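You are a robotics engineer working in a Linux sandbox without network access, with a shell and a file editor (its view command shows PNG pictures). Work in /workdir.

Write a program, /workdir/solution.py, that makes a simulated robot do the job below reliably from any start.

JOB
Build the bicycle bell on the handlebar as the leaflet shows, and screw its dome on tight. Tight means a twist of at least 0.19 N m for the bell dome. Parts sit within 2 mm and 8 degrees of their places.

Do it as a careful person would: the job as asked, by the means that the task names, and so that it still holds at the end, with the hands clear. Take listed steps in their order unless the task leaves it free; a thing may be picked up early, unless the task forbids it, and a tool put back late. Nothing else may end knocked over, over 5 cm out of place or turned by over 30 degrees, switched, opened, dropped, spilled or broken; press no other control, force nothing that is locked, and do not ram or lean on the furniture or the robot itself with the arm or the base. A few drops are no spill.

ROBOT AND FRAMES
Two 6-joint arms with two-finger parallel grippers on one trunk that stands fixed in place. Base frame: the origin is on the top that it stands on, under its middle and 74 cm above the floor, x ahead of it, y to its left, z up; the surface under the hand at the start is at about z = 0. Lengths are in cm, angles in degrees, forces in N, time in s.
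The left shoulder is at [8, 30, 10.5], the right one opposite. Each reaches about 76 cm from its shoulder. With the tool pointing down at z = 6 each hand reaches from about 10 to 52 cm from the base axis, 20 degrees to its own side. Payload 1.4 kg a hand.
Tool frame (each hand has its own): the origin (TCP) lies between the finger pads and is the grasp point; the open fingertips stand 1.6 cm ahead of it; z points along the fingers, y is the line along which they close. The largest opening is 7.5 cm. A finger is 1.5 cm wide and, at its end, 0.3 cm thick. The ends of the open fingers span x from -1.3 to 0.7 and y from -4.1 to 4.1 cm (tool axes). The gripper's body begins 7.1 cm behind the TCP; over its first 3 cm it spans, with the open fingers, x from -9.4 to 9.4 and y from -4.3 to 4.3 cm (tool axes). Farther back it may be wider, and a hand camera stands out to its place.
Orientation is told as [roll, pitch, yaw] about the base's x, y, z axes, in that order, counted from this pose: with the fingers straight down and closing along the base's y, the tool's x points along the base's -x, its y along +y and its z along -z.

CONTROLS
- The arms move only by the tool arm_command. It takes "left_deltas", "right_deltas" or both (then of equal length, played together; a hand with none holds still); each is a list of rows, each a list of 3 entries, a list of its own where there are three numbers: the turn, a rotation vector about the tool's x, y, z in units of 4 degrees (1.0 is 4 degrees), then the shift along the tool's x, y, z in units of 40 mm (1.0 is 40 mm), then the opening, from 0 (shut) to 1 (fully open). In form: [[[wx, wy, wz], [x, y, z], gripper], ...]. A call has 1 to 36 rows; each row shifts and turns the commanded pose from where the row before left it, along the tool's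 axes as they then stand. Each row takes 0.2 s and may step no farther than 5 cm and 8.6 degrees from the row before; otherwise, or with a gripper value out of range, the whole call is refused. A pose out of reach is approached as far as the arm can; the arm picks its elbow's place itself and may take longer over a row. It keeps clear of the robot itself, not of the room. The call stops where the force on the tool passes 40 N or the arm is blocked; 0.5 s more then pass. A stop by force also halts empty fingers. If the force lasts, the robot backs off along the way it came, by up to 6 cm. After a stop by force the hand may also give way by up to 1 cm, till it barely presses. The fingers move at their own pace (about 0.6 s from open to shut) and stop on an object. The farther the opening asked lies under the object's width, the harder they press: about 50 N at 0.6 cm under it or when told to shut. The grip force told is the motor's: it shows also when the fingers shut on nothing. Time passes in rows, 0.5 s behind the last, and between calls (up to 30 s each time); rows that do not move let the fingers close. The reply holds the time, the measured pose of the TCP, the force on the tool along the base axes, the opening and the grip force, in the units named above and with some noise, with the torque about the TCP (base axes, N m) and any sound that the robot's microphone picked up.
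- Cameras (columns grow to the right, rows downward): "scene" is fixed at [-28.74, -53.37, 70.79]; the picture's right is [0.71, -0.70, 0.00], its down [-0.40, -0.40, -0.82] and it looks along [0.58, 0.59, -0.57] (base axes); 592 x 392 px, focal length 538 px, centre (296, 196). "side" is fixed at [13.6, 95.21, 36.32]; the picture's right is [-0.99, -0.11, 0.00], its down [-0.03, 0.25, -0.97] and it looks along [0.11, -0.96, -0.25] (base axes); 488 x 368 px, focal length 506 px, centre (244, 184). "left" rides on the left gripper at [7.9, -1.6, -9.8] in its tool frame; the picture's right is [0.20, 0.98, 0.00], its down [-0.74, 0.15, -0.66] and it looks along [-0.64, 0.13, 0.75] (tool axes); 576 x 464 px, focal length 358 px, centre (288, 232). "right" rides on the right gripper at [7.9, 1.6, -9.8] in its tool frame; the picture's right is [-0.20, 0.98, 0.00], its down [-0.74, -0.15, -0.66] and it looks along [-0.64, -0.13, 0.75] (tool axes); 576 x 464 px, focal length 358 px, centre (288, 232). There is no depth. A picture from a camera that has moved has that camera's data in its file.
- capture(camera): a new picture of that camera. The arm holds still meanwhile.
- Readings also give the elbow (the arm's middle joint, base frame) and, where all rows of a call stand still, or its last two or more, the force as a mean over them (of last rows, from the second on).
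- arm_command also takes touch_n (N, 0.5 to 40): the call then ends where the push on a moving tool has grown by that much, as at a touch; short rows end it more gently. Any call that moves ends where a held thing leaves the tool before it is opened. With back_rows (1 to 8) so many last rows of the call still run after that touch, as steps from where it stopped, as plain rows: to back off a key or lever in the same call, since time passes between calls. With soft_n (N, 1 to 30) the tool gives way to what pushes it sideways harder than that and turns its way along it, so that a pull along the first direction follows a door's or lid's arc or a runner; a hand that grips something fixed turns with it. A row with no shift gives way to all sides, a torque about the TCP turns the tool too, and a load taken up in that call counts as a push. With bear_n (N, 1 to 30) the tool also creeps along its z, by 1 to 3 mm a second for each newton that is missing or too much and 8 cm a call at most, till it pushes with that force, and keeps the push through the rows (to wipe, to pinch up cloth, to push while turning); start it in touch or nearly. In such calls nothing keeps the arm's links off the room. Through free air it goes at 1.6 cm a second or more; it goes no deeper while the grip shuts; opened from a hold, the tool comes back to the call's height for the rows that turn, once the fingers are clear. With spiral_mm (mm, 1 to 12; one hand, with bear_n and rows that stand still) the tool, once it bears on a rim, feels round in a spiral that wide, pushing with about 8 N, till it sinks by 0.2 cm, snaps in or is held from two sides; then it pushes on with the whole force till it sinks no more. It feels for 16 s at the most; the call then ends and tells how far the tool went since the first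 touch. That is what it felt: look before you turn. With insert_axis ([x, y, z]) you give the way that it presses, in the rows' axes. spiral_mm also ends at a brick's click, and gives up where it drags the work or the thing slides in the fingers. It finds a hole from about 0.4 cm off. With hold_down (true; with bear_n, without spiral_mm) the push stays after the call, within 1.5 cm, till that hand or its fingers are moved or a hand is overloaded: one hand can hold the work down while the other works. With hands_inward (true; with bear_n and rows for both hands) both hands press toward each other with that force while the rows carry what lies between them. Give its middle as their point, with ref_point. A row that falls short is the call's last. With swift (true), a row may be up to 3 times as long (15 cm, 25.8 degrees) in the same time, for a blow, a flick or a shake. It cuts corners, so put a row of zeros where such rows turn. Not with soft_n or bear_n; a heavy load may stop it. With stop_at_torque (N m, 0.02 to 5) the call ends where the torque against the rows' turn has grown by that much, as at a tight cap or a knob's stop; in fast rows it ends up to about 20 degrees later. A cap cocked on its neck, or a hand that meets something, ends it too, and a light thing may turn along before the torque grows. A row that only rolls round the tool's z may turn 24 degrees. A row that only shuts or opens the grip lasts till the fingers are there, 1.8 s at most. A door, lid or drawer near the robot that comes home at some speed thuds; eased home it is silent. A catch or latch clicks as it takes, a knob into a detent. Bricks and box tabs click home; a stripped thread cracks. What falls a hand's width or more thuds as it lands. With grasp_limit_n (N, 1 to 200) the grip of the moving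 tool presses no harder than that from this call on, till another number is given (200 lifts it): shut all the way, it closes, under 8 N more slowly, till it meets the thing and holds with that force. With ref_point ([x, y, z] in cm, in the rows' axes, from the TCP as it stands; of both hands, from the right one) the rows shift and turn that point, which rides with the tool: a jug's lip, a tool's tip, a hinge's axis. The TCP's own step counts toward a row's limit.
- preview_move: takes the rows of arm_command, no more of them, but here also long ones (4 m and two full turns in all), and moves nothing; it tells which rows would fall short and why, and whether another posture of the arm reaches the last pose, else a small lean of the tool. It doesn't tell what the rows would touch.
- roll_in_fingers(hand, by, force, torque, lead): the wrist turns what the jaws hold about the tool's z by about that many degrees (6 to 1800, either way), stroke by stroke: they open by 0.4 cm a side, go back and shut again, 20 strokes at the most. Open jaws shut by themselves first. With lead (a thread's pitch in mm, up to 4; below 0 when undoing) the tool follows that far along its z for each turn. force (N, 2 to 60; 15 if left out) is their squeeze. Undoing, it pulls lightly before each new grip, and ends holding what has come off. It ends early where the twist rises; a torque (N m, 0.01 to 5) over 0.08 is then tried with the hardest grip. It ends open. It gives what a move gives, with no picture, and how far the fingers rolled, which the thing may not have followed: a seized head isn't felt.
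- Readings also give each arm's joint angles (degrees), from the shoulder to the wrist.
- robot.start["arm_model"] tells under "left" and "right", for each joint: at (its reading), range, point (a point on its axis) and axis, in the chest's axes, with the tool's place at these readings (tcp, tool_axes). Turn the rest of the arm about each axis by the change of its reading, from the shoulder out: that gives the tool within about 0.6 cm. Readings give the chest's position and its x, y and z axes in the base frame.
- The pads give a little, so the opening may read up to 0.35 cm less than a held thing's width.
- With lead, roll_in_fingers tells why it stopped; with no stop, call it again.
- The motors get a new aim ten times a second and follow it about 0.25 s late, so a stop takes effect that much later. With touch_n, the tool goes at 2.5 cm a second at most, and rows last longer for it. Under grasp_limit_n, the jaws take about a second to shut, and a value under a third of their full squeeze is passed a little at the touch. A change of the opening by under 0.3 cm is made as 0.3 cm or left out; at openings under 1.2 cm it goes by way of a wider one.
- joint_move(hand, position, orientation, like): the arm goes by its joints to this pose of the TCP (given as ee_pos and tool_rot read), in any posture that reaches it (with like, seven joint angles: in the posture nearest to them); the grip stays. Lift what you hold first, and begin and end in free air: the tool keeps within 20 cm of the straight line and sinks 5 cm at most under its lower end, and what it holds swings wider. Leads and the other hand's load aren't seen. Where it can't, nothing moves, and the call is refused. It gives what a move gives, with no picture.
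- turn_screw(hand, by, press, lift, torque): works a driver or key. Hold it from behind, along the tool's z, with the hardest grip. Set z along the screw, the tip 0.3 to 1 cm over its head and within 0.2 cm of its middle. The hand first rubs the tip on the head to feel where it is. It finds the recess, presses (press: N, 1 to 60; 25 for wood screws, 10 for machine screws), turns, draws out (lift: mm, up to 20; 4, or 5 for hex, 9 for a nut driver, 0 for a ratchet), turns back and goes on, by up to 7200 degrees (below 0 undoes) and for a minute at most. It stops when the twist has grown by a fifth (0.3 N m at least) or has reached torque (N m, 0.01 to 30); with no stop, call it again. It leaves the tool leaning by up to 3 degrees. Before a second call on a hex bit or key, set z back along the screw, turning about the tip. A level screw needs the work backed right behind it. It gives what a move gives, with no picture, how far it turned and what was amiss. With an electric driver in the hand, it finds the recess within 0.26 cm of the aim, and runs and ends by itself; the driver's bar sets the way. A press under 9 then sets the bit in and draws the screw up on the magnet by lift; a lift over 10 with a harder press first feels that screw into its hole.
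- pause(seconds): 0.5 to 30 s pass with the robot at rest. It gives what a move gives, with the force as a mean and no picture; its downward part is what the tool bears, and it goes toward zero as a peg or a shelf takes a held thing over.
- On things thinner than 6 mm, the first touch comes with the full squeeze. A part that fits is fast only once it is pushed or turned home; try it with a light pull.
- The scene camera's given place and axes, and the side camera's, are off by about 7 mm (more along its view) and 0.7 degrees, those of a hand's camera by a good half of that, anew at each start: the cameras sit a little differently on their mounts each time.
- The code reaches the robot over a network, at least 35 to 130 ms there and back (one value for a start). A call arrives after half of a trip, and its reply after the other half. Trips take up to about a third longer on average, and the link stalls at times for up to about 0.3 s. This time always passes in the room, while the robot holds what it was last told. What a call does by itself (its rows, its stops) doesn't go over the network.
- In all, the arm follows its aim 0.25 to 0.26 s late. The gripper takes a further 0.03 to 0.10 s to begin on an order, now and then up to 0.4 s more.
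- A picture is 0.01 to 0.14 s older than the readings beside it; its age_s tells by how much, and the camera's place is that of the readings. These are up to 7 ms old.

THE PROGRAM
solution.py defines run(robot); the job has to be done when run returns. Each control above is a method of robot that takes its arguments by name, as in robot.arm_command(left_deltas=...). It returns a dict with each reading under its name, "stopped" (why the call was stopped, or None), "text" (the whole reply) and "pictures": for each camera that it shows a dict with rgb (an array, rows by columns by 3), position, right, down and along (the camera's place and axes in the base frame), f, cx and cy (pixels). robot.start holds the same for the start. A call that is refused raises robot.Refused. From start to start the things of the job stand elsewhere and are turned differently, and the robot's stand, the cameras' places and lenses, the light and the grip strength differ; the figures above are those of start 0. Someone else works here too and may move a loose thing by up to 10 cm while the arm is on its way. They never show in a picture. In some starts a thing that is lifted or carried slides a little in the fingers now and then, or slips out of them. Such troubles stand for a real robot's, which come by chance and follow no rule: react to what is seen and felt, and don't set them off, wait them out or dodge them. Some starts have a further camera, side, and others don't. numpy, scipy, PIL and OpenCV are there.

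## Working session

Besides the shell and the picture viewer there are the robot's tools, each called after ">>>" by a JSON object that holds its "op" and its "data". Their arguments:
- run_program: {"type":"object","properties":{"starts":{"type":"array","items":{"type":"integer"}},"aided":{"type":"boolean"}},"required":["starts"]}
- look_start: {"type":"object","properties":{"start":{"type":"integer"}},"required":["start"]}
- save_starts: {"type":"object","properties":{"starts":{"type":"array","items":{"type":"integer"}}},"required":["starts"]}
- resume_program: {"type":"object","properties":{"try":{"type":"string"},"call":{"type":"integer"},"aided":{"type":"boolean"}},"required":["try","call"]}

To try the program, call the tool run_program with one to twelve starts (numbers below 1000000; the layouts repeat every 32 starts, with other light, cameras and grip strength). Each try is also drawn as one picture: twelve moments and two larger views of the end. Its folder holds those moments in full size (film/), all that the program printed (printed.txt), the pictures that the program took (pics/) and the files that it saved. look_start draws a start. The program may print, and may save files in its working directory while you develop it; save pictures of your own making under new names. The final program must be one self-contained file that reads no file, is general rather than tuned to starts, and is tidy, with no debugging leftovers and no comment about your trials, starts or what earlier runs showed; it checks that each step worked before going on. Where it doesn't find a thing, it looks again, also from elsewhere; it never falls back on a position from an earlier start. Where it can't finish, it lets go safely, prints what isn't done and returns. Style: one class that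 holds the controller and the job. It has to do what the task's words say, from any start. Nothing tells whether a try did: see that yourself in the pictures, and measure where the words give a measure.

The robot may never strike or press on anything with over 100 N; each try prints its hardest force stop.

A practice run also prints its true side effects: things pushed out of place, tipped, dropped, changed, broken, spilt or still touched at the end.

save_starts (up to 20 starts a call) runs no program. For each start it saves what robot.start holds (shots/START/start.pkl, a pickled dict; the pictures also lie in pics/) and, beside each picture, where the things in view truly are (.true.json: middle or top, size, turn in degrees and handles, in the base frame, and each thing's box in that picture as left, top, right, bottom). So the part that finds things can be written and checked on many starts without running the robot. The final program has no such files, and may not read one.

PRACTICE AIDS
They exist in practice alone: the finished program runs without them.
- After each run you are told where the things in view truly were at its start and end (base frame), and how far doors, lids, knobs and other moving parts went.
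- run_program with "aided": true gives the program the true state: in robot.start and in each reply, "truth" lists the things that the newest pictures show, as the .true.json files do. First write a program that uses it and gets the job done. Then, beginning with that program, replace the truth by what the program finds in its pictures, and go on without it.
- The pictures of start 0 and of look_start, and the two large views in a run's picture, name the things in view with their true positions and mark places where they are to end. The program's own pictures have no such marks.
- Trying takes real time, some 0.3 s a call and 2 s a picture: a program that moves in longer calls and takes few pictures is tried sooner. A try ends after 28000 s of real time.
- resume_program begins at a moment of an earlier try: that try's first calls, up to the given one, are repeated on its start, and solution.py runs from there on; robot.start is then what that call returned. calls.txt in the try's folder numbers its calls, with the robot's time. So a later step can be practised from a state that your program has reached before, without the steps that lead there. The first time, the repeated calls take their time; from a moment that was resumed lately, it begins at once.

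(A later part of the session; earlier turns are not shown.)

View /workdir/v/a.png

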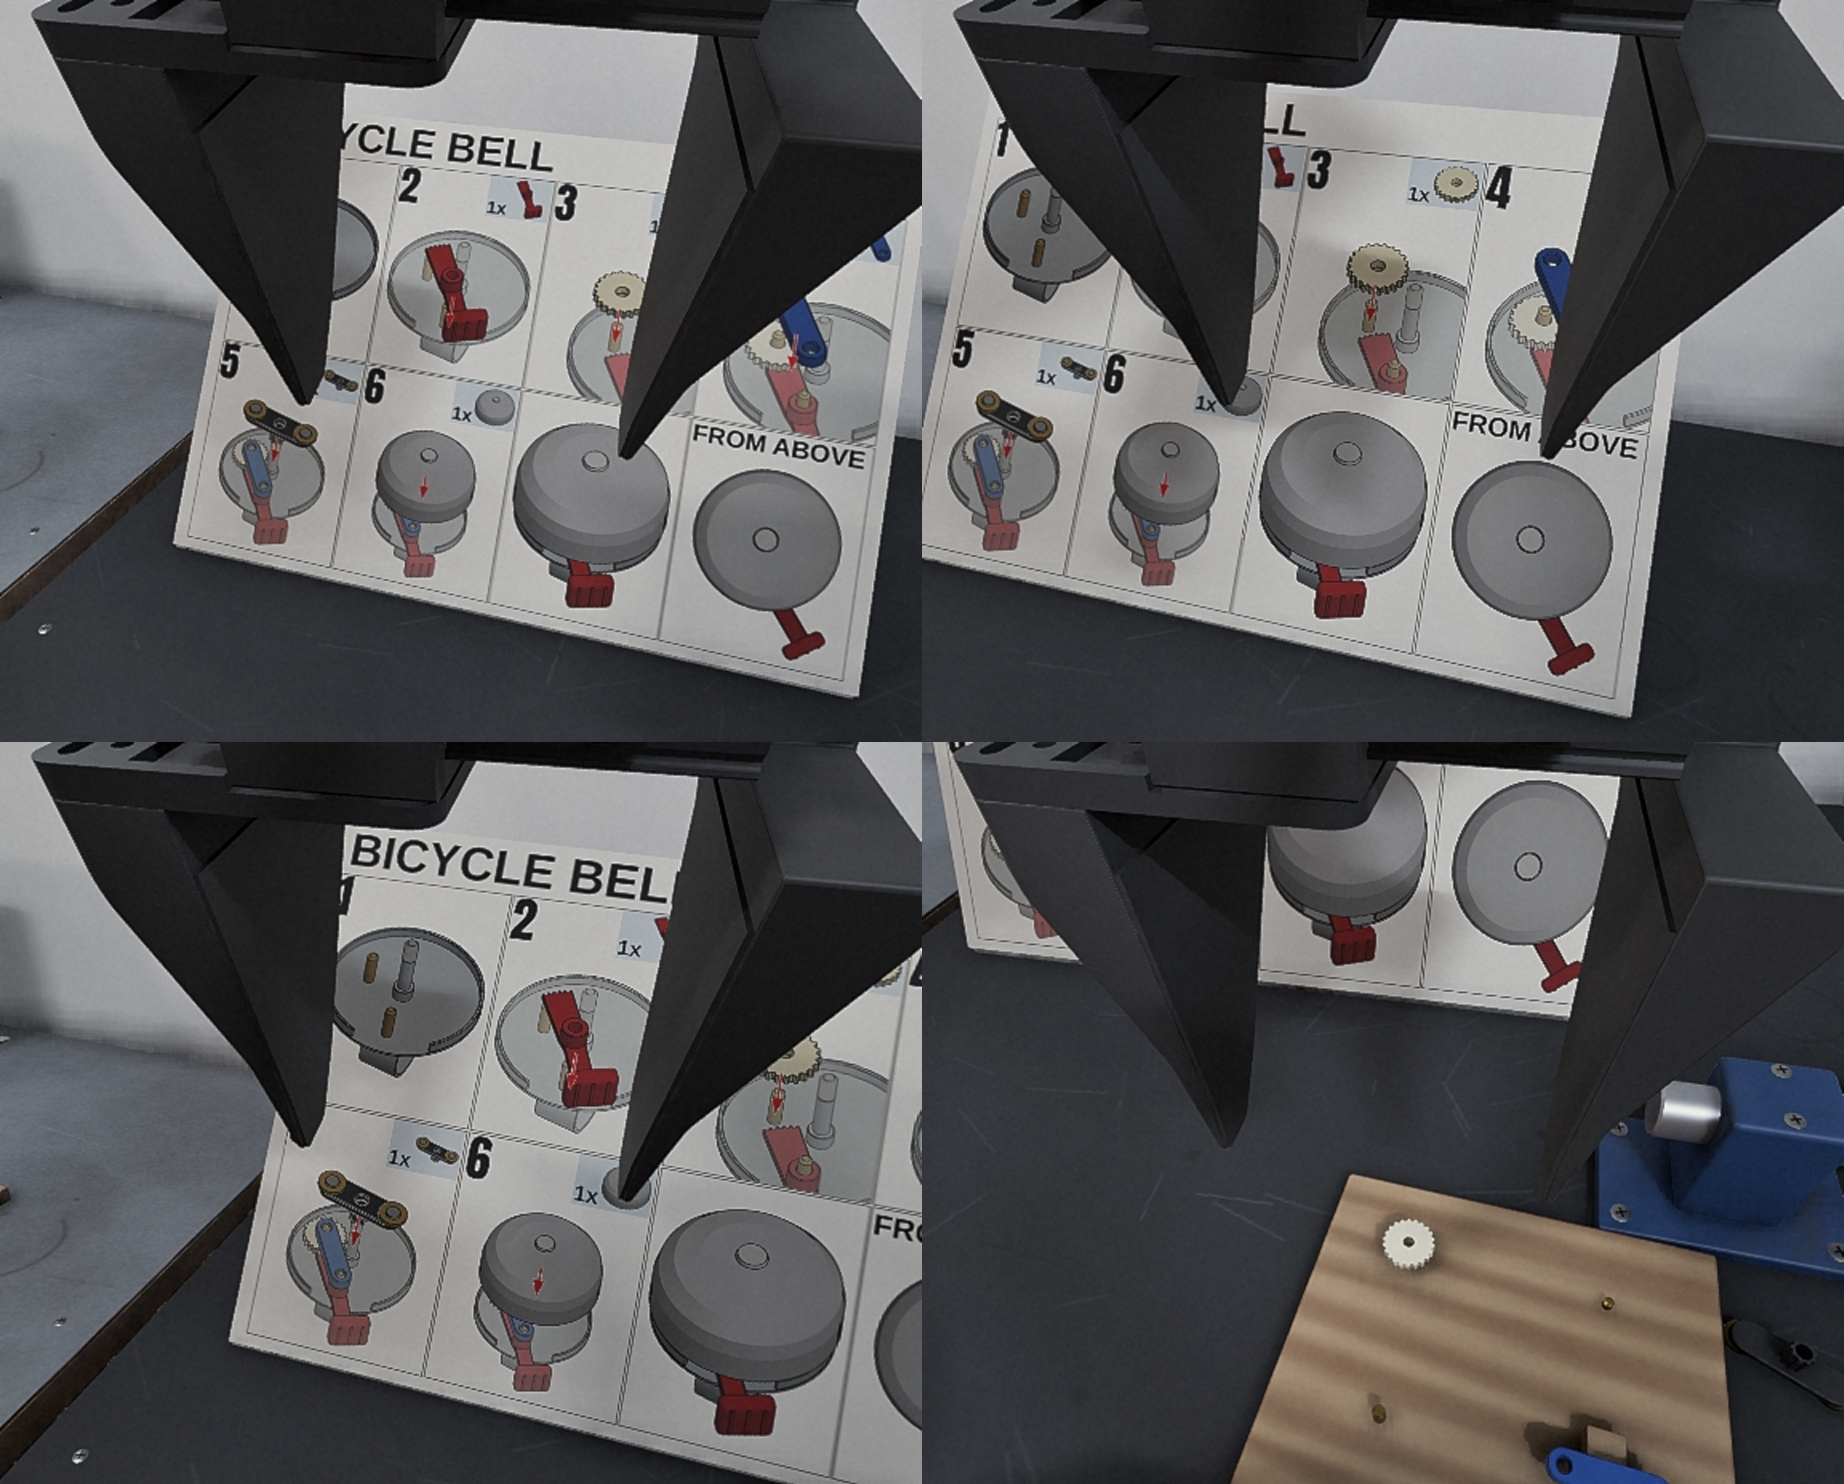

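View /workdir/v/b.png

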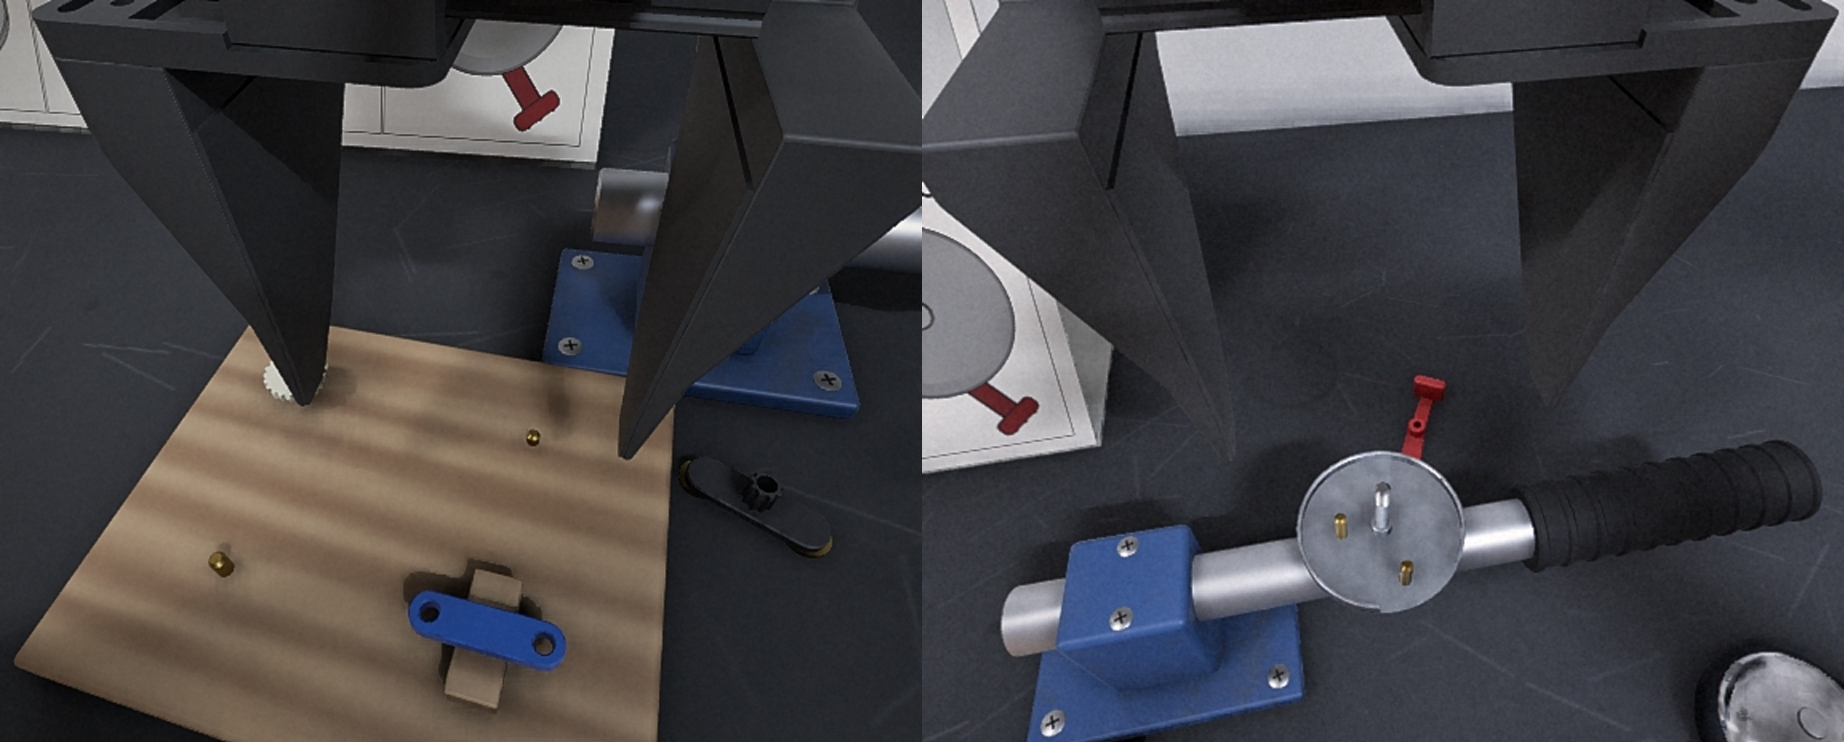

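```bash
mkdir -p /workdir/dev; cd /workdir
cat > dev/kin.py <<'E'
import numpy as np
from scipy.spatial.transform import Rotation as Rot
R0=np.diag([-1.,1,-1])
def rot(rpy): return Rot.from_euler('xyz',rpy,degrees=True).as_matrix()@R0
def rpy(R): return Rot.from_matrix(R@R0).as_euler('xyz',degrees=True)
def expm(v): return Rot.from_rotvec(v).as_matrix()
def logm(R): return Rot.from_matrix(R).as_rotvec()
IDX=[0,1,3,4,5,6]
class Arm:
    def __init__(s,start,h):
        m=start['arm_model'][h]
        s.at=np.array(m['at'])[IDX]; s.rng=np.array(m['range'])[IDX]
        c=np.array(start['chest position'])
        s.pt=np.array(m['point'])[IDX]+[0,0,10.5]; ax=np.array(m['axis'])[IDX]; s.ax=ax/np.linalg.norm(ax,axis=1)[:,None]
        s.tcp=np.array(m['tcp'])+[0,0,10.5]; U,_,V=np.linalg.svd(np.array(m['tool_axes']).T); s.R=U@V
    def fk(s,q,jac=False):
        R=np.eye(3);t=np.zeros(3);A=[];P=[]
        for i in range(6):
            A.append(R@s.ax[i]);P.append(R@s.pt[i]+t)
            Ri=expm(s.ax[i]*np.radians(q[i]-s.at[i]))
            t=t+R@(s.pt[i]-Ri@s.pt[i]);R=R@Ri
        p=R@s.tcp+t
        if jac:
            A=np.array(A);P=np.array(P)
            return p,R@s.R,np.vstack([np.cross(A,p-P).T,A.T]),P
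        return p,R@s.R
    def ik(s,p,R,q0=None):
        if q0 is None:
            q0=s.at.copy(); a=np.degrees(np.arctan2(p[1]-s.pt[0][1],p[0]-s.pt[0][0])); q0[0]=a*s.ax[0][2]
            yaw=np.degrees(np.arctan2(-R[0,1],R[1,1])); q0[5]=((yaw-a+180)%360-180)*np.sign(s.ax[5][2])
        q=np.array(q0,float)
        for it in range(60):
            pc,Rc,J,_=s.fk(q,True)
            e=np.r_[p-pc,logm(R@Rc.T)*20];J=J*np.array([1,1,1,20,20,20])[:,None]
            if np.linalg.norm(e)<1e-3: break
            d=np.degrees(np.linalg.solve(J.T@J+0.1*np.eye(6),J.T@e));q+=d/max(1,np.abs(d).max()/20)
        margin=np.minimum(q-s.rng[:,0],s.rng[:,1]-q).min()
        return q,(margin if np.linalg.norm(e)<0.05 else -99)
E
cat > dev/t1.py <<'E'
import sys;sys.path.insert(0,'/workdir/dev')
from kin import *
import pickle
s=pickle.load(open('shots/0/start.pkl','rb'))
A=Arm(s,'left')
print(A.fk(np.array([2.6,5.3,86.8,87.6,89.6,2.2])))
for pitch in [0,-10,-20,15,30]:
  print('pitch',pitch)
  for z in [1,5,8,10,12,15,18,22,26]:
    print(z,[ (int(A.ik(np.array([6+r,30,z]),rot([0,pitch,0]))[1])) for r in range(6,66,4)])
print(list(range(6,66,4)))
E
python3 dev/t1.py
```

```text
(array([30.82355463, 28.58899733, 17.83590502]), array([[-0.99996384,  0.00702622,  0.00479053],
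       [ 0.00699122,  0.99994904, -0.00728314],
       [-0.00484146, -0.00724939, -0.999962  ]]))
pitch 0
1 [19, 24, 31, 39, 39, 38, 35, 31, 26, 19, 7, -99, -99, -99, -99]
5 [16, 22, 27, 29, 29, 29, 26, 23, 18, 10, -99, -99, -99, -99, -99]
8 [9, 15, 19, 22, 22, 22, 20, 17, 11, 3, -99, -99, -99, -99, -99]
10 [4, 10, 14, 17, 18, 17, 15, 12, 7, -2, -99, -99, -99, -99, -99]
12 [0, 6, 10, 12, 13, 13, 11, 8, 2, -10, -99, -99, -99, -99, -99]
15 [-5, 0, 3, 5, 6, 6, 4, 0, -6, -99, -99, -99, -99, -99, -99]
18 [-10, -6, -2, 0, 0, 0, -2, -7, -19, -99, -99, -99, -99, -99, -99]
22 [-18, -14, -11, -9, -9, -10, -14, -22, -99, -99, -99, -99, -99, -99, -99]
26 [-26, -23, -20, -19, -20, -22, -30, -99, -99, -99, -99, -99, -99, -99, -99]
pitch -10
1 [16, 19, 24, 31, 39, 47, 47, 44, 41, 36, 29, 17, -99, -99, -99]
5 [15, 24, 31, 35, 38, 39, 38, 36, 32, 27, 20, -99, -99, -99, -99]
8 [9, 17, 24, 28, 31, 31, 31, 29, 26, 21, 13, -99, -99, -99, -99]
10 [6, 13, 19, 23, 26, 27, 26, 25, 21, 16, 6, -99, -99, -99, -99]
12 [2, 9, 15, 19, 21, 22, 22, 20, 17, 11, -1, -99, -99, -99, -99]
15 [-2, 3, 8, 12, 14, 15, 15, 13, 9, 2, -99, -99, -99, -99, -99]
18 [-7, -1, 2, 6, 8, 9, 8, 6, 1, -10, -99, -99, -99, -99, -99]
22 [-14, -9, -5, -2, 0, 0, -1, -4, -13, -99, -99, -99, -99, -99, -99]
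26 [-22, -17, -14, -11, -10, -11, -13, -22, -99, -99, -99, -99, -99, -99, -99]
pitch -20
1 [13, 15, 18, 23, 30, 38, 46, 56, 55, 52, 47, 40, 29, -99, -99]
5 [13, 24, 27, 31, 37, 44, 49, 49, 47, 43, 39, 31, 16, -99, -99]
8 [9, 19, 28, 34, 39, 41, 42, 42, 40, 37, 32, 24, -99, -99, -99]
10 [6, 16, 23, 30, 34, 37, 38, 37, 36, 33, 27, 18, -99, -99, -99]
12 [4, 12, 19, 25, 29, 32, 33, 33, 31, 28, 22, 11, -99, -99, -99]
15 [0, 7, 14, 19, 23, 25, 26, 26, 24, 21, 14, -99, -99, -99, -99]
18 [-4, 2, 8, 13, 16, 18, 19, 19, 17, 13, 3, -99, -99, -99, -99]
22 [-10, -4, 0, 4, 7, 9, 10, 9, 6, -1, -99, -99, -99, -99, -99]
26 [-17, -11, -7, -3, -1, 0, 0, -2, -9, -99, -99, -99, -99, -99, -99]
pitch 15
1 [24, 29, 29, 28, 26, 22, 18, 11, 3, -99, -99, -99, -99, -99, -99]
5 [15, 18, 19, 19, 17, 14, 10, 4, -5, -99, -99, -99, -99, -99, -99]
8 [7, 10, 12, 12, 10, 8, 3, -2, -13, -99, -99, -99, -99, -99, -99]
10 [2, 5, 7, 7, 6, 3, 0, -6, -20, -99, -99, -99, -99, -99, -99]
12 [-1, 1, 2, 3, 1, 0, -4, -12, -99, -99, -99, -99, -99, -99, -99]
15 [-8, -5, -3, -3, -4, -7, -12, -20, -99, -99, -99, -99, -99, -99, -99]
18 [-15, -12, -10, -10, -11, -14, -20, -99, -99, -99, -99, -99, -99, -99, -99]
22 [-23, -21, -19, -19, -21, -25, -35, -99, -99, -99, -99, -99, -99, -99, -99]
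26 [-32, -30, -29, -30, -33, -41, -99, -99, -99, -99, -99, -99, -99, -99, -99]
pitch 30
1 [24, 23, 21, 17, 13, 7, 0, -9, -99, -99, -99, -99, -99, -99, -99]
5 [13, 13, 11, 9, 5, 0, -6, -17, -99, -99, -99, -99, -99, -99, -99]
8 [5, 5, 4, 2, 0, -5, -12, -24, -99, -99, -99, -99, -99, -99, -99]
10 [0, 0, 0, -1, -5, -9, -16, -30, -99, -99, -99, -99, -99, -99, -99]
12 [-4, -3, -4, -6, -9, -14, -21, -99, -99, -99, -99, -99, -99, -99, -99]
15 [-11, -10, -11, -12, -15, -20, -29, -99, -99, -99, -99, -99, -99, -99, -99]
18 [-18, -17, -17, -19, -22, -28, -40, -99, -99, -99, -99, -99, -99, -99, -99]
22 [-27, -26, -27, -28, -32, -40, -99, -99, -99, -99, -99, -99, -99, -99, -99]
26 [-36, -36, -36, -39, -44, -99, -99, -99, -99, -99, -99, -99, -99, -99, -99]
[6, 10, 14, 18, 22, 26, 30, 34, 38, 42, 46, 50, 54, 58, 62]
```

```bash
cd /workdir; cat > dev/base.py <<'E'
import numpy as np, pickle
from kin import *
class B:
    def __init__(s,robot):
        s.r=robot; s.last=robot.start; s.log=[]
        s.arm={h:Arm(robot.start,h) for h in('left','right')} if 'arm_model' in robot.start else {h:Arm(pickle.load(open('/workdir/shots/0/start.pkl','rb')),h) for h in('left','right')}
        s.g={h:min(1,s.last[h+'_gripper_width']/7.5) for h in('left','right')}
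    def pose(s,h): return np.array(s.last[h+'_ee_pos']),rot(s.last[h+'_tool_rot'])
    def q(s,h): return np.array(s.last[h+'_joint angles'])[IDX]
    def go(s,h,p,R,g=None,step=3.0,quiet=False,**kw):
        if g is not None: s.g[h]=g
        p=np.array(p,float)
        p0,Ra=s.pose(h)
        rv=Rot.from_matrix(Ra.T@R).as_rotvec()
        n=int(max(1,np.ceil(np.linalg.norm(p-p0)/step),np.ceil(np.degrees(np.linalg.norm(rv))/7)))
        rows=[];Rc=Ra
        for i in range(n):
            rows.append([list(np.degrees(rv)/n/4),list(Rc.T@(p-p0)/n/4),s.g[h]])
            Rc=Rc@Rot.from_rotvec(rv/n).as_matrix()
        s.last=s.r.arm_command(**{h+'_deltas':rows},**kw)
        if not quiet: print('go',np.round(p,2),np.round(rpy(R),1),'->',s.last[h+'_ee_pos'],s.last[h+'_tool_rot'],s.last['stopped'],s.last[h+'_force'],s.last[h+'_gripper_width'],s.last['time_s'],[l for l in s.last['text'].split('\n') if 'reach' in l])
    def rel(s,h,d,w=(0,0,0),g=None,n=1,quiet=False,**kw):
        if g is not None: s.g[h]=g
        p0,R=s.pose(h)
        s.last=s.r.arm_command(**{h+'_deltas':[[list(R.T@np.array(w)/4/n),list(R.T@np.array(d)/4/n),s.g[h]]]*n},**kw)
        if not quiet: print('rel',d,w,'->',s.last[h+'_ee_pos'],s.last[h+'_tool_rot'],s.last['stopped'],s.last[h+'_force'],s.last[h+'_gripper_width'],s.last[h+'_finger_force'],s.last['time_s'])
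    def cap(s,c,tag=''):
        r=s.r.capture(camera=c); p=r['pictures'][c]
        s.log.append(dict(cam=c,tag=tag,pic=p,read={k:v for k,v in s.last.items() if k not in('pictures','arm_model')},truth=r.get('truth')))
        return p
    def save(s): pickle.dump(s.log,open('log.pkl','wb'))
E
cat > solution.py <<'E'
import sys;sys.path.insert(0,'/workdir/dev')
from base import *
def run(robot):
    b=B(robot);h='right'
    c=np.array([30.3,-5.5,7.])
    b.go(h,[32,-12,15],rot([0,0,0]))
    A=b.arm[h]
    for yaw in [-70,-35,0,40,80,120,155]:
        Rz=rot([0,0,yaw])@R0
        for off,tilt in [((1.0,0,4.8),0),((4.5,0,2.0),0),((-1,0,5.5),-15)]:
            p=c+Rz@np.array(off);R=Rz@rot([0,tilt,0])
            q,m=A.ik(p,R)
            if m<1: print('skip',yaw,off,m);continue
            if off[2]<3: b.go(h,p+[0,0,3],R,quiet=True)
            b.go(h,p,R);b.cap(h,f'base {yaw} {off}')
            if off[2]<3: b.go(h,p+[0,0,3],R,quiet=True)
    b.go(h,c+[1,0,5],rot([0,0,80]))
    b.go(h,c+[1,0,5],rot([0,0,0]))
    for d in ([.05,0,0],[-.05,0,0],[0,.05,0],[0,-.05,0],[0,0,.05],[0,0,-.05]):
        for i in range(8):
            b.rel(h,d)
            if i%2: b.cap(h,'step')
    b.save()
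E
```

```text
(no output)
```

>>> {"op": "run_program", "data": {"starts": [0], "aided": true}}

```text
start 0: the program ran to its end; ended at 89 s after 129 calls; force stops 0; side effects: none; picture: runs/005_start0/film.png
truly, at the start (base frame, cm): thumb lever middle [39.3, -10.0, 0.7], turned 24.0 degrees; gear middle [24.2, 14.8, 2.0], turned -93.0 degrees; bridge middle [18.1, 7.6, 2.2], turned -93.0 degrees; striker middle [23.6, 0.9, 0.7], turned -114.0 degrees; bell dome middle [22.8, -19.9, 1.3], turned 95.0 degrees; bell leaflet middle [50.1, 27.8, 13.3], turned -89.0 degrees; bell parts board middle [21.0, 10.9, 1.1], turned -93.0 degrees
truly, at the end (base frame, cm): thumb lever middle [39.3, -10.0, 0.7], turned 24.0 degrees; gear middle [24.2, 14.8, 2.0], turned -93.0 degrees; bridge middle [18.1, 7.6, 2.2], turned -93.0 degrees; striker middle [23.6, 0.9, 0.7], turned -114.0 degrees; bell dome middle [22.8, -19.9, 1.3], turned 95.0 degrees; bell leaflet middle [50.1, 27.8, 13.3], turned -89.0 degrees; bell parts board middle [21.0, 10.9, 1.1], turned -93.0 degrees
0.2, -0.3] None [-0.3, 0.0, 0.0] 7.49 0.0 70.1
rel [0, -0.05, 0] (0, 0, 0) -> [31.23, -5.17, 11.97] [-0.4, 0.2, -0.3] None [-0.4, -0.3, -0.4] 7.49 0.0 70.8
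rel [0, -0.05, 0] (0, 0, 0) -> [31.24, -5.22, 11.96] [-0.5, 0.3, -0.3] None [-1.5, -1.2, -1.1] 7.49 0.1 71.7
rel [0, -0.05, 0] (0, 0, 0) -> [31.27, -5.21, 11.96] [-0.4, 0.2, -0.3] None [0.1, 0.3, 0.6] 7.49 0.0 72.5
rel [0, -0.05, 0] (0, 0, 0) -> [31.3, -5.26, 11.94] [-0.4, 0.2, -0.4] None [1.1, 1.0, -0.5] 7.49 0.1 73.4
rel [0, -0.05, 0] (0, 0, 0) -> [31.28, -5.27, 11.95] [-0.5, 0.3, -0.4] None [0.5, 0.1, -0.5] 7.49 0.0 74.1
rel [0, -0.05, 0] (0, 0, 0) -> [31.25, -5.32, 11.85] [-0.5, 0.3, -0.4] None [0.8, 0.9, 0.7] 7.49 0.0 75.0
rel [0, -0.05, 0] (0, 0, 0) -> [31.25, -5.35, 11.84] [-0.6, 0.4, -0.4] None [-1.3, -0.5, -0.3] 7.49 0.1 75.8
rel [0, 0, 0.05] (0, 0, 0) -> [31.23, -5.35, 11.85] [-0.6, 0.4, -0.4] None [0.3, 0.0, -1.0] 7.49 0.0 76.7
rel [0, 0, 0.05] (0, 0, 0) -> [31.2, -5.37, 11.86] [-0.7, 0.5, -0.4] None [-0.2, -0.7, -0.4] 7.49 0.1 77.4
rel [0, 0, 0.05] (0, 0, 0) -> [31.22, -5.36, 11.86] [-0.6, 0.4, -0.4] None [-0.1, -0.1, -0.4] 7.49 0.1 78.3
rel [0, 0, 0.05] (0, 0, 0) -> [31.22, -5.36, 11.87] [-0.6, 0.4, -0.4] None [0.1, -1.1, 0.4] 7.49 0.0 79.1
rel [0, 0, 0.05] (0, 0, 0) -> [31.21, -5.34, 11.94] [-0.6, 0.4, -0.4] None [0.0, -0.1, 0.0] 7.49 0.0 80.0
rel [0, 0, 0.05] (0, 0, 0) -> [31.22, -5.33, 11.94] [-0.6, 0.4, -0.4] None [0.1, 0.4, 0.1] 7.49 0.1 80.7
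rel [0, 0, 0.05] (0, 0, 0) -> [31.23, -5.33, 12.05] [-0.6, 0.4, -0.4] None [0.0, -0.9, 0.4] 7.49 0.0 81.6
rel [0, 0, 0.05] (0, 0, 0) -> [31.23, -5.33, 12.05] [-0.6, 0.4, -0.4] None [-0.2, 0.4, -0.7] 7.49 0.0 82.3
rel [0, 0, -0.05] (0, 0, 0) -> [31.23, -5.33, 12.05] [-0.6, 0.3, -0.4] None [-0.3, -0.2, 0.4] 7.49 0.1 83.2
rel [0, 0, -0.05] (0, 0, 0) -> [31.29, -5.35, 12.1] [-0.5, 0.3, -0.4] None [0.3, 0.9, -0.9] 7.49 0.1 84.0
rel [0, 0, -0.05] (0, 0, 0) -> [31.3, -5.31, 12.1] [-0.4, 0.2, -0.4] None [0.3, -0.2, 0.0] 7.49 0.0 84.8
rel [0, 0, -0.05] (0, 0, 0) -> [31.29, -5.32, 12.1] [-0.5, 0.2, -0.4] None [-0.4, 1.1, -0.7] 7.49 0.2 85.6
rel [0, 0, -0.05] (0, 0, 0) -> [31.27, -5.33, 12.06] [-0.5, 0.3, -0.4] None [0.1, 0.5, 0.0] 7.49 0.2 86.5
rel [0, 0, -0.05] (0, 0, 0) -> [31.3, -5.37, 12.05] [-0.5, 0.3, -0.5] None [-0.3, -0.4, 0.2] 7.49 0.0 87.3
rel [0, 0, -0.05] (0, 0, 0) -> [31.26, -5.26, 12.0] [-0.5, 0.2, -0.4] None [1.5, 0.9, 1.2] 7.49 0.1 88.1
rel [0, 0, -0.05] (0, 0, 0) -> [31.18, -5.44, 11.87] [-0.7, 0.5, -0.4] None [0.0, 1.4, 0.4] 7.49 0.1 88.9
```

```bash
cd /workdir; cut -c1-130 runs/005_start0/printed.txt | head -50; cat > dev/mont.py <<'E'
import cv2,numpy as np,pickle
def load(run): 
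    import glob
    return pickle.load(open(glob.glob(f'/workdir/runs/{run}*/log.pkl')[0],'rb'))
def proj(p,X):
    X=np.asarray(X,float)-p['position'];z=X@p['along']
    return np.stack([p['cx']+p['f']*(X@p['right'])/z,p['cy']+p['f']*(X@p['down'])/z],-1)
def crop(im,c,r,size,rot=True):
    s=size/(2*r);M=np.array([[s,0,size/2-s*c[0]],[0,s,size/2-s*c[1]]])
    o=cv2.warpAffine(np.ascontiguousarray(im[:,:,::-1]),M,(size,size),flags=cv2.INTER_CUBIC)
    return cv2.rotate(o,cv2.ROTATE_180) if rot else o
def mont(ims,n,path):
    while len(ims)%n: ims.append(np.zeros_like(ims[0]))
    cv2.imwrite(path,np.vstack([np.hstack(ims[i:i+n]) for i in range(0,len(ims),n)]))
E
python3 - <<'E'
import sys;sys.path.insert(0,'dev')
from mont import *
L=load('005');ims=[]
for i,l in enumerate(L):
    if l['tag'].startswith('base'):
        o=cv2.resize(cv2.rotate(l['pic']['rgb'][:,:,::-1],cv2.ROTATE_180),None,fx=.6,fy=.6);cv2.putText(o,str(i),(5,20),0,.7,(0,255,255),2);ims.append(o)
mont(ims,5,'v/a.png')
E
```

```text
go [ 32. -12.  15.] [0. 0. 0.] -> [32.13, -11.87, 14.78] [0.5, 0.3, 0.3] None [-0.2, -0.4, -1.3] 7.49 2.0 []
go [30.64 -6.44 11.8 ] [  0.   0. -70.] -> [30.56, -6.62, 11.89] [-0.2, -0.6, -70.2] None [0.9, 1.4, 0.3] 7.49 4.8 []
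go [31.84 -9.73  9.  ] [  0.   0. -70.] -> [31.93, -9.67, 9.19] [0.6, 0.2, -70.4] None [-0.2, 0.1, 0.1] 7.49 6.6 []
skip -70 (-1, 0, 5.5) 0.38431462740503264
go [31.12 -6.07 11.8 ] [  0.   0. -35.] -> [31.26, -6.08, 11.99] [0.6, 0.1, -34.7] None [-0.9, -0.4, 0.1] 7.49 9.0 []
go [33.99 -8.08  9.  ] [  0.   0. -35.] -> [34.08, -8.09, 9.1] [0.0, 0.1, -35.3] None [1.5, 0.1, 0.5] 7.49 11.1 []
go [29.48 -4.93 12.5 ] [  0. -15. -35.] -> [29.47, -4.77, 12.76] [0.4, -14.9, -34.9] None [1.3, 1.5, 0.1] 7.49 13.2 []
go [31.3 -5.5 11.8] [0. 0. 0.] -> [31.23, -5.59, 12.01] [-0.4, -0.7, -0.2] None [-2.3, -1.1, -0.7] 7.49 15.1 []
go [34.8 -5.5  9. ] [0. 0. 0.] -> [34.81, -5.47, 8.9] [-0.2, 0.4, 0.1] None [1.7, 0.9, 0.5] 7.49 16.9 []
go [29.3 -5.5 12.5] [  0. -15.   0.] -> [29.4, -5.67, 12.76] [0.2, -14.5, 0.0] None [2.4, 1.6, 1.3] 7.49 19.2 []
go [31.07 -4.86 11.8 ] [ 0.  0. 40.] -> [31.2, -4.79, 11.98] [-0.2, -0.7, 39.8] None [-0.5, -1.1, -1.5] 7.49 21.4 []
go [33.75 -2.61  9.  ] [ 0.  0. 40.] -> [33.65, -2.77, 8.67] [0.0, 0.6, 39.8] None [2.3, 2.4, 1.3] 7.49 23.2 []
go [29.53 -6.14 12.5 ] [ -0. -15.  40.] -> [29.58, -6.11, 12.59] [-0.1, -13.9, 40.2] None [1.9, 0.7, 0.8] 7.49 25.5 []
go [30.47 -4.52 11.8 ] [ 0.  0. 80.] -> [30.41, -4.5, 12.03] [-0.3, -0.5, 79.6] None [-1.2, -2.4, -2.3] 7.49 27.6 []
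go [31.08 -1.07  9.  ] [ 0.  0. 80.] -> [30.99, -0.87, 9.0] [0.1, 0.3, 80.2] None [0.4, 0.6, -0.3] 7.49 29.7 []
go [30.13 -6.48 12.5 ] [ -0. -15.  80.] -> [30.16, -6.3, 12.44] [0.0, -14.3, 80.0] None [2.0, 1.3, 1.2] 7.49 31.9 []
go [29.8  -4.63 11.8 ] [  0.   0. 120.] -> [29.79, -4.8, 12.05] [-0.5, -0.9, 119.7] None [-0.4, -2.1, -0.6] 7.49 34.0 []
go [28.05 -1.6   9.  ] [  0.   0. 120.] -> [28.03, -1.64, 9.11] [0.1, 0.4, 119.9] None [0.5, 0.3, 0.6] 7.49 35.8 []
go [30.8  -6.37 12.5 ] [  0. -15. 120.] -> [30.7, -6.52, 12.79] [0.0, -14.4, 120.0] None [0.7, 1.6, 0.6] 7.49 37.9 []
go [29.39 -5.08 11.8 ] [  0.   0. 155.] -> [29.26, -5.12, 11.75] [0.0, -0.6, 154.8] None [-0.1, 0.5, 0.5] 7.49 39.8 []
go [26.22 -3.6   9.  ] [  0.   0. 155.] -> [26.29, -3.73, 9.21] [-0.4, 0.0, 155.2] None [-0.2, 0.0, 0.7] 7.49 41.6 []
go [31.21 -5.92 12.5 ] [  0. -15. 155.] -> [31.22, -5.98, 12.79] [0.1, -14.7, 154.9] None [-2.0, -1.6, -1.0] 7.49 43.7 []
go [31.3 -5.5 12. ] [ 0.  0. 80.] -> [31.27, -5.48, 12.04] [0.1, -0.2, 80.5] None [-0.4, -0.8, -0.6] 7.49 46.5 []
go [31.3 -5.5 12. ] [0. 0. 0.] -> [31.19, -5.3, 11.89] [-0.5, 0.3, 0.0] None [2.6, 2.4, 0.4] 7.49 49.5 []
rel [0.05, 0, 0] (0, 0, 0) -> [31.15, -5.44, 11.84] [-0.7, 0.5, -0.1] None [-0.3, 0.2, -0.3] 7.49 0.1 50.3
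rel [0.05, 0, 0] (0, 0, 0) -> [31.15, -5.44, 11.84] [-0.7, 0.5, -0.1] None [0.1, -0.5, -0.6] 7.49 0.0 51.1
rel [0.05, 0, 0] (0, 0, 0) -> [31.2, -5.38, 11.9] [-0.6, 0.4, -0.1] None [1.2, 0.8, -1.0] 7.49 0.0 52.0
rel [0.05, 0, 0] (0, 0, 0) -> [31.21, -5.38, 11.9] [-0.6, 0.4, -0.1] None [-0.9, -0.1, -0.6] 7.49 0.1 52.7
rel [0.05, 0, 0] (0, 0, 0) -> [31.33, -5.41, 11.95] [-0.5, 0.3, -0.2] None [-1.2, -0.3, 0.6] 7.49 0.0 53.6
rel [0.05, 0, 0] (0, 0, 0) -> [31.33, -5.41, 11.95] [-0.5, 0.3, -0.2] None [-0.3, -0.5, -0.7] 7.49 0.1 54.4
rel [0.05, 0, 0] (0, 0, 0) -> [31.5, -5.36, 12.01] [-0.3, 0.1, -0.3] None [-1.2, -0.8, -0.5] 7.49 0.1 55.2
rel [0.05, 0, 0] (0, 0, 0) -> [31.57, -5.34, 12.1] [-0.2, -0.1, -0.3] None [-0.6, 0.0, 0.0] 7.49 0.0 56.0
rel [-0.05, 0, 0] (0, 0, 0) -> [31.58, -5.34, 12.1] [-0.2, -0.1, -0.3] None [-0.9, -0.1, -0.9] 7.49 0.1 56.9
rel [-0.05, 0, 0] (0, 0, 0) -> [31.58, -5.34, 12.1] [-0.2, -0.1, -0.3] None [-0.5, -0.8, -1.2] 7.49 0.0 57.7
rel [-0.05, 0, 0] (0, 0, 0) -> [31.56, -5.32, 12.11] [-0.2, -0.1, -0.3] None [0.2, 0.0, -0.6] 7.49 0.1 58.6
rel [-0.05, 0, 0] (0, 0, 0) -> [31.45, -5.19, 12.1] [-0.2, -0.1, -0.1] None [0.4, 0.1, 0.0] 7.49 0.1 59.4
rel [-0.05, 0, 0] (0, 0, 0) -> [31.53, -5.28, 12.11] [-0.2, -0.1, -0.3] None [0.4, 0.7, 0.5] 7.49 0.1 60.2
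rel [-0.05, 0, 0] (0, 0, 0) -> [31.42, -5.39, 11.98] [-0.4, 0.2, -0.3] None [0.2, 0.4, 0.0] 7.49 0.0 61.0
rel [-0.05, 0, 0] (0, 0, 0) -> [31.41, -5.39, 11.98] [-0.4, 0.2, -0.3] None [0.6, -0.2, 0.8] 7.49 0.1 61.9
rel [-0.05, 0, 0] (0, 0, 0) -> [31.29, -5.4, 11.84] [-0.6, 0.4, -0.2] None [-0.3, 0.3, 0.6] 7.49 0.1 62.6
rel [0, 0.05, 0] (0, 0, 0) -> [31.3, -5.42, 11.84] [-0.6, 0.4, -0.3] None [-0.2, 1.3, 0.5] 7.49 0.1 63.5
rel [0, 0.05, 0] (0, 0, 0) -> [31.25, -5.37, 11.83] [-0.6, 0.4, -0.2] None [-0.6, 0.8, 0.5] 7.49 0.1 64.3
rel [0, 0.05, 0] (0, 0, 0) -> [31.25, -5.36, 11.84] [-0.6, 0.4, -0.3] None [0.4, 0.1, -0.3] 7.49 0.1 65.2
rel [0, 0.05, 0] (0, 0, 0) -> [31.26, -5.36, 11.85] [-0.6, 0.4, -0.3] None [0.2, -0.2, 0.3] 7.49 0.0 65.9
rel [0, 0.05, 0] (0, 0, 0) -> [31.26, -5.31, 11.88] [-0.6, 0.3, -0.3] None [0.6, -0.5, 0.0] 7.49 0.1 66.8
rel [0, 0.05, 0] (0, 0, 0) -> [31.26, -5.32, 11.87] [-0.6, 0.4, -0.3] None [0.2, -0.5, 0.1] 7.49 0.2 67.6
rel [0, 0.05, 0] (0, 0, 0) -> [31.17, -5.25, 11.88] [-0.6, 0.4, -0.3] None [-1.0, -0.7, -0.6] 7.49 0.0 68.4
rel [0, 0.05, 0] (0, 0, 0) -> [31.23, -5.18, 11.96] [-0.5, 0.2, -0.3] None [-0.2, 0.7, 0.0] 7.49 0.1 69.2
rel [0, -0.05, 0] (0, 0, 0) -> [31.23, -5.18, 11.96] [-0.4, 0.2, -0.3] None [-0.3, 0.0, 0.0] 7.49 0.0 70.1
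rel [0, -0.05, 0] (0, 0, 0) -> [31.23, -5.17, 11.97] [-0.4, 0.2, -0.3] None [-0.4, -0.3, -0.4] 7.49 0.0 70.8
```

View /workdir/v/a.png

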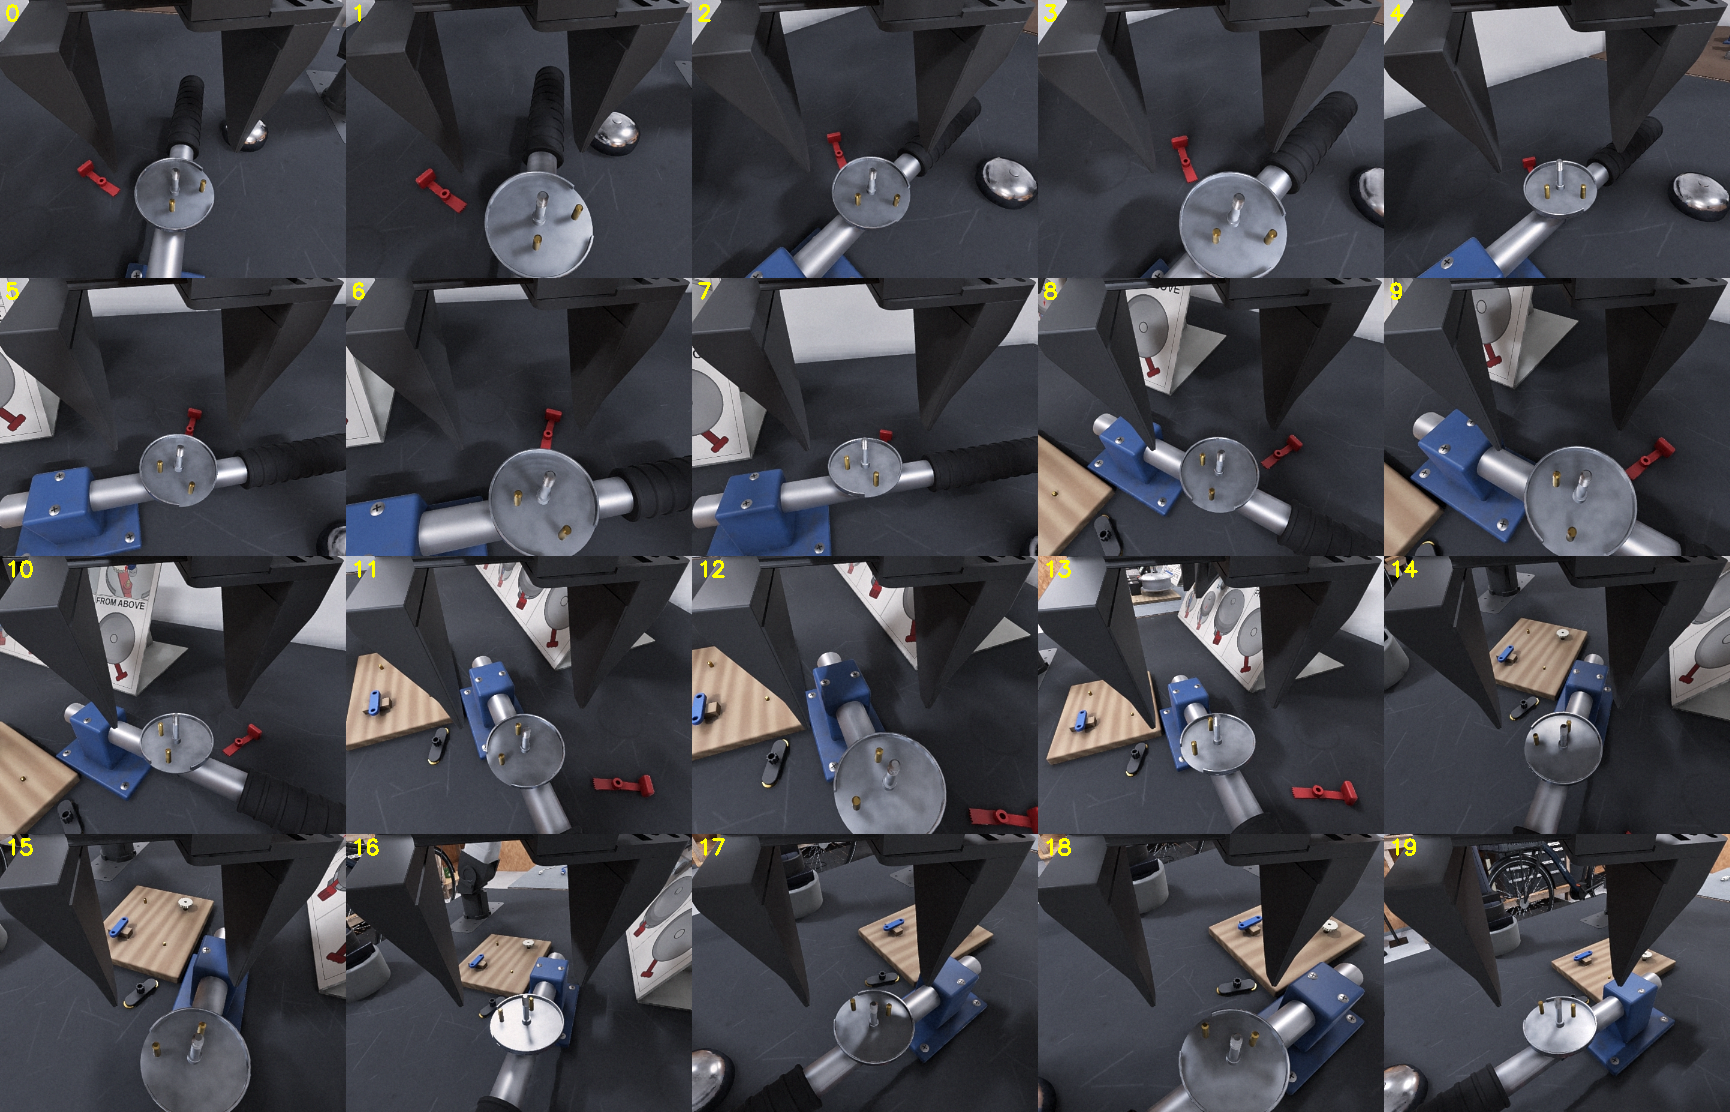

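```bash
cd /workdir; python3 - <<'E'
import sys;sys.path.insert(0,'dev')
from mont import *
L=load('005');ims=[]
def c(i,x,y,r):
    x=575-(x-(i%5)*346)/.6;y=463-(y-(i//5)*278)/.6
    ims.append(crop(L[i]['pic']['rgb'],(x,y),r,600))
c(3,1233,222,100);c(4,1560,187,70);c(10,177,742,70)
c(11,623,785,62);c(12,773,762,52);c(18,1237,988,45)
mont(ims,3,'v/a.png')
E
```

```text
(no output)
```

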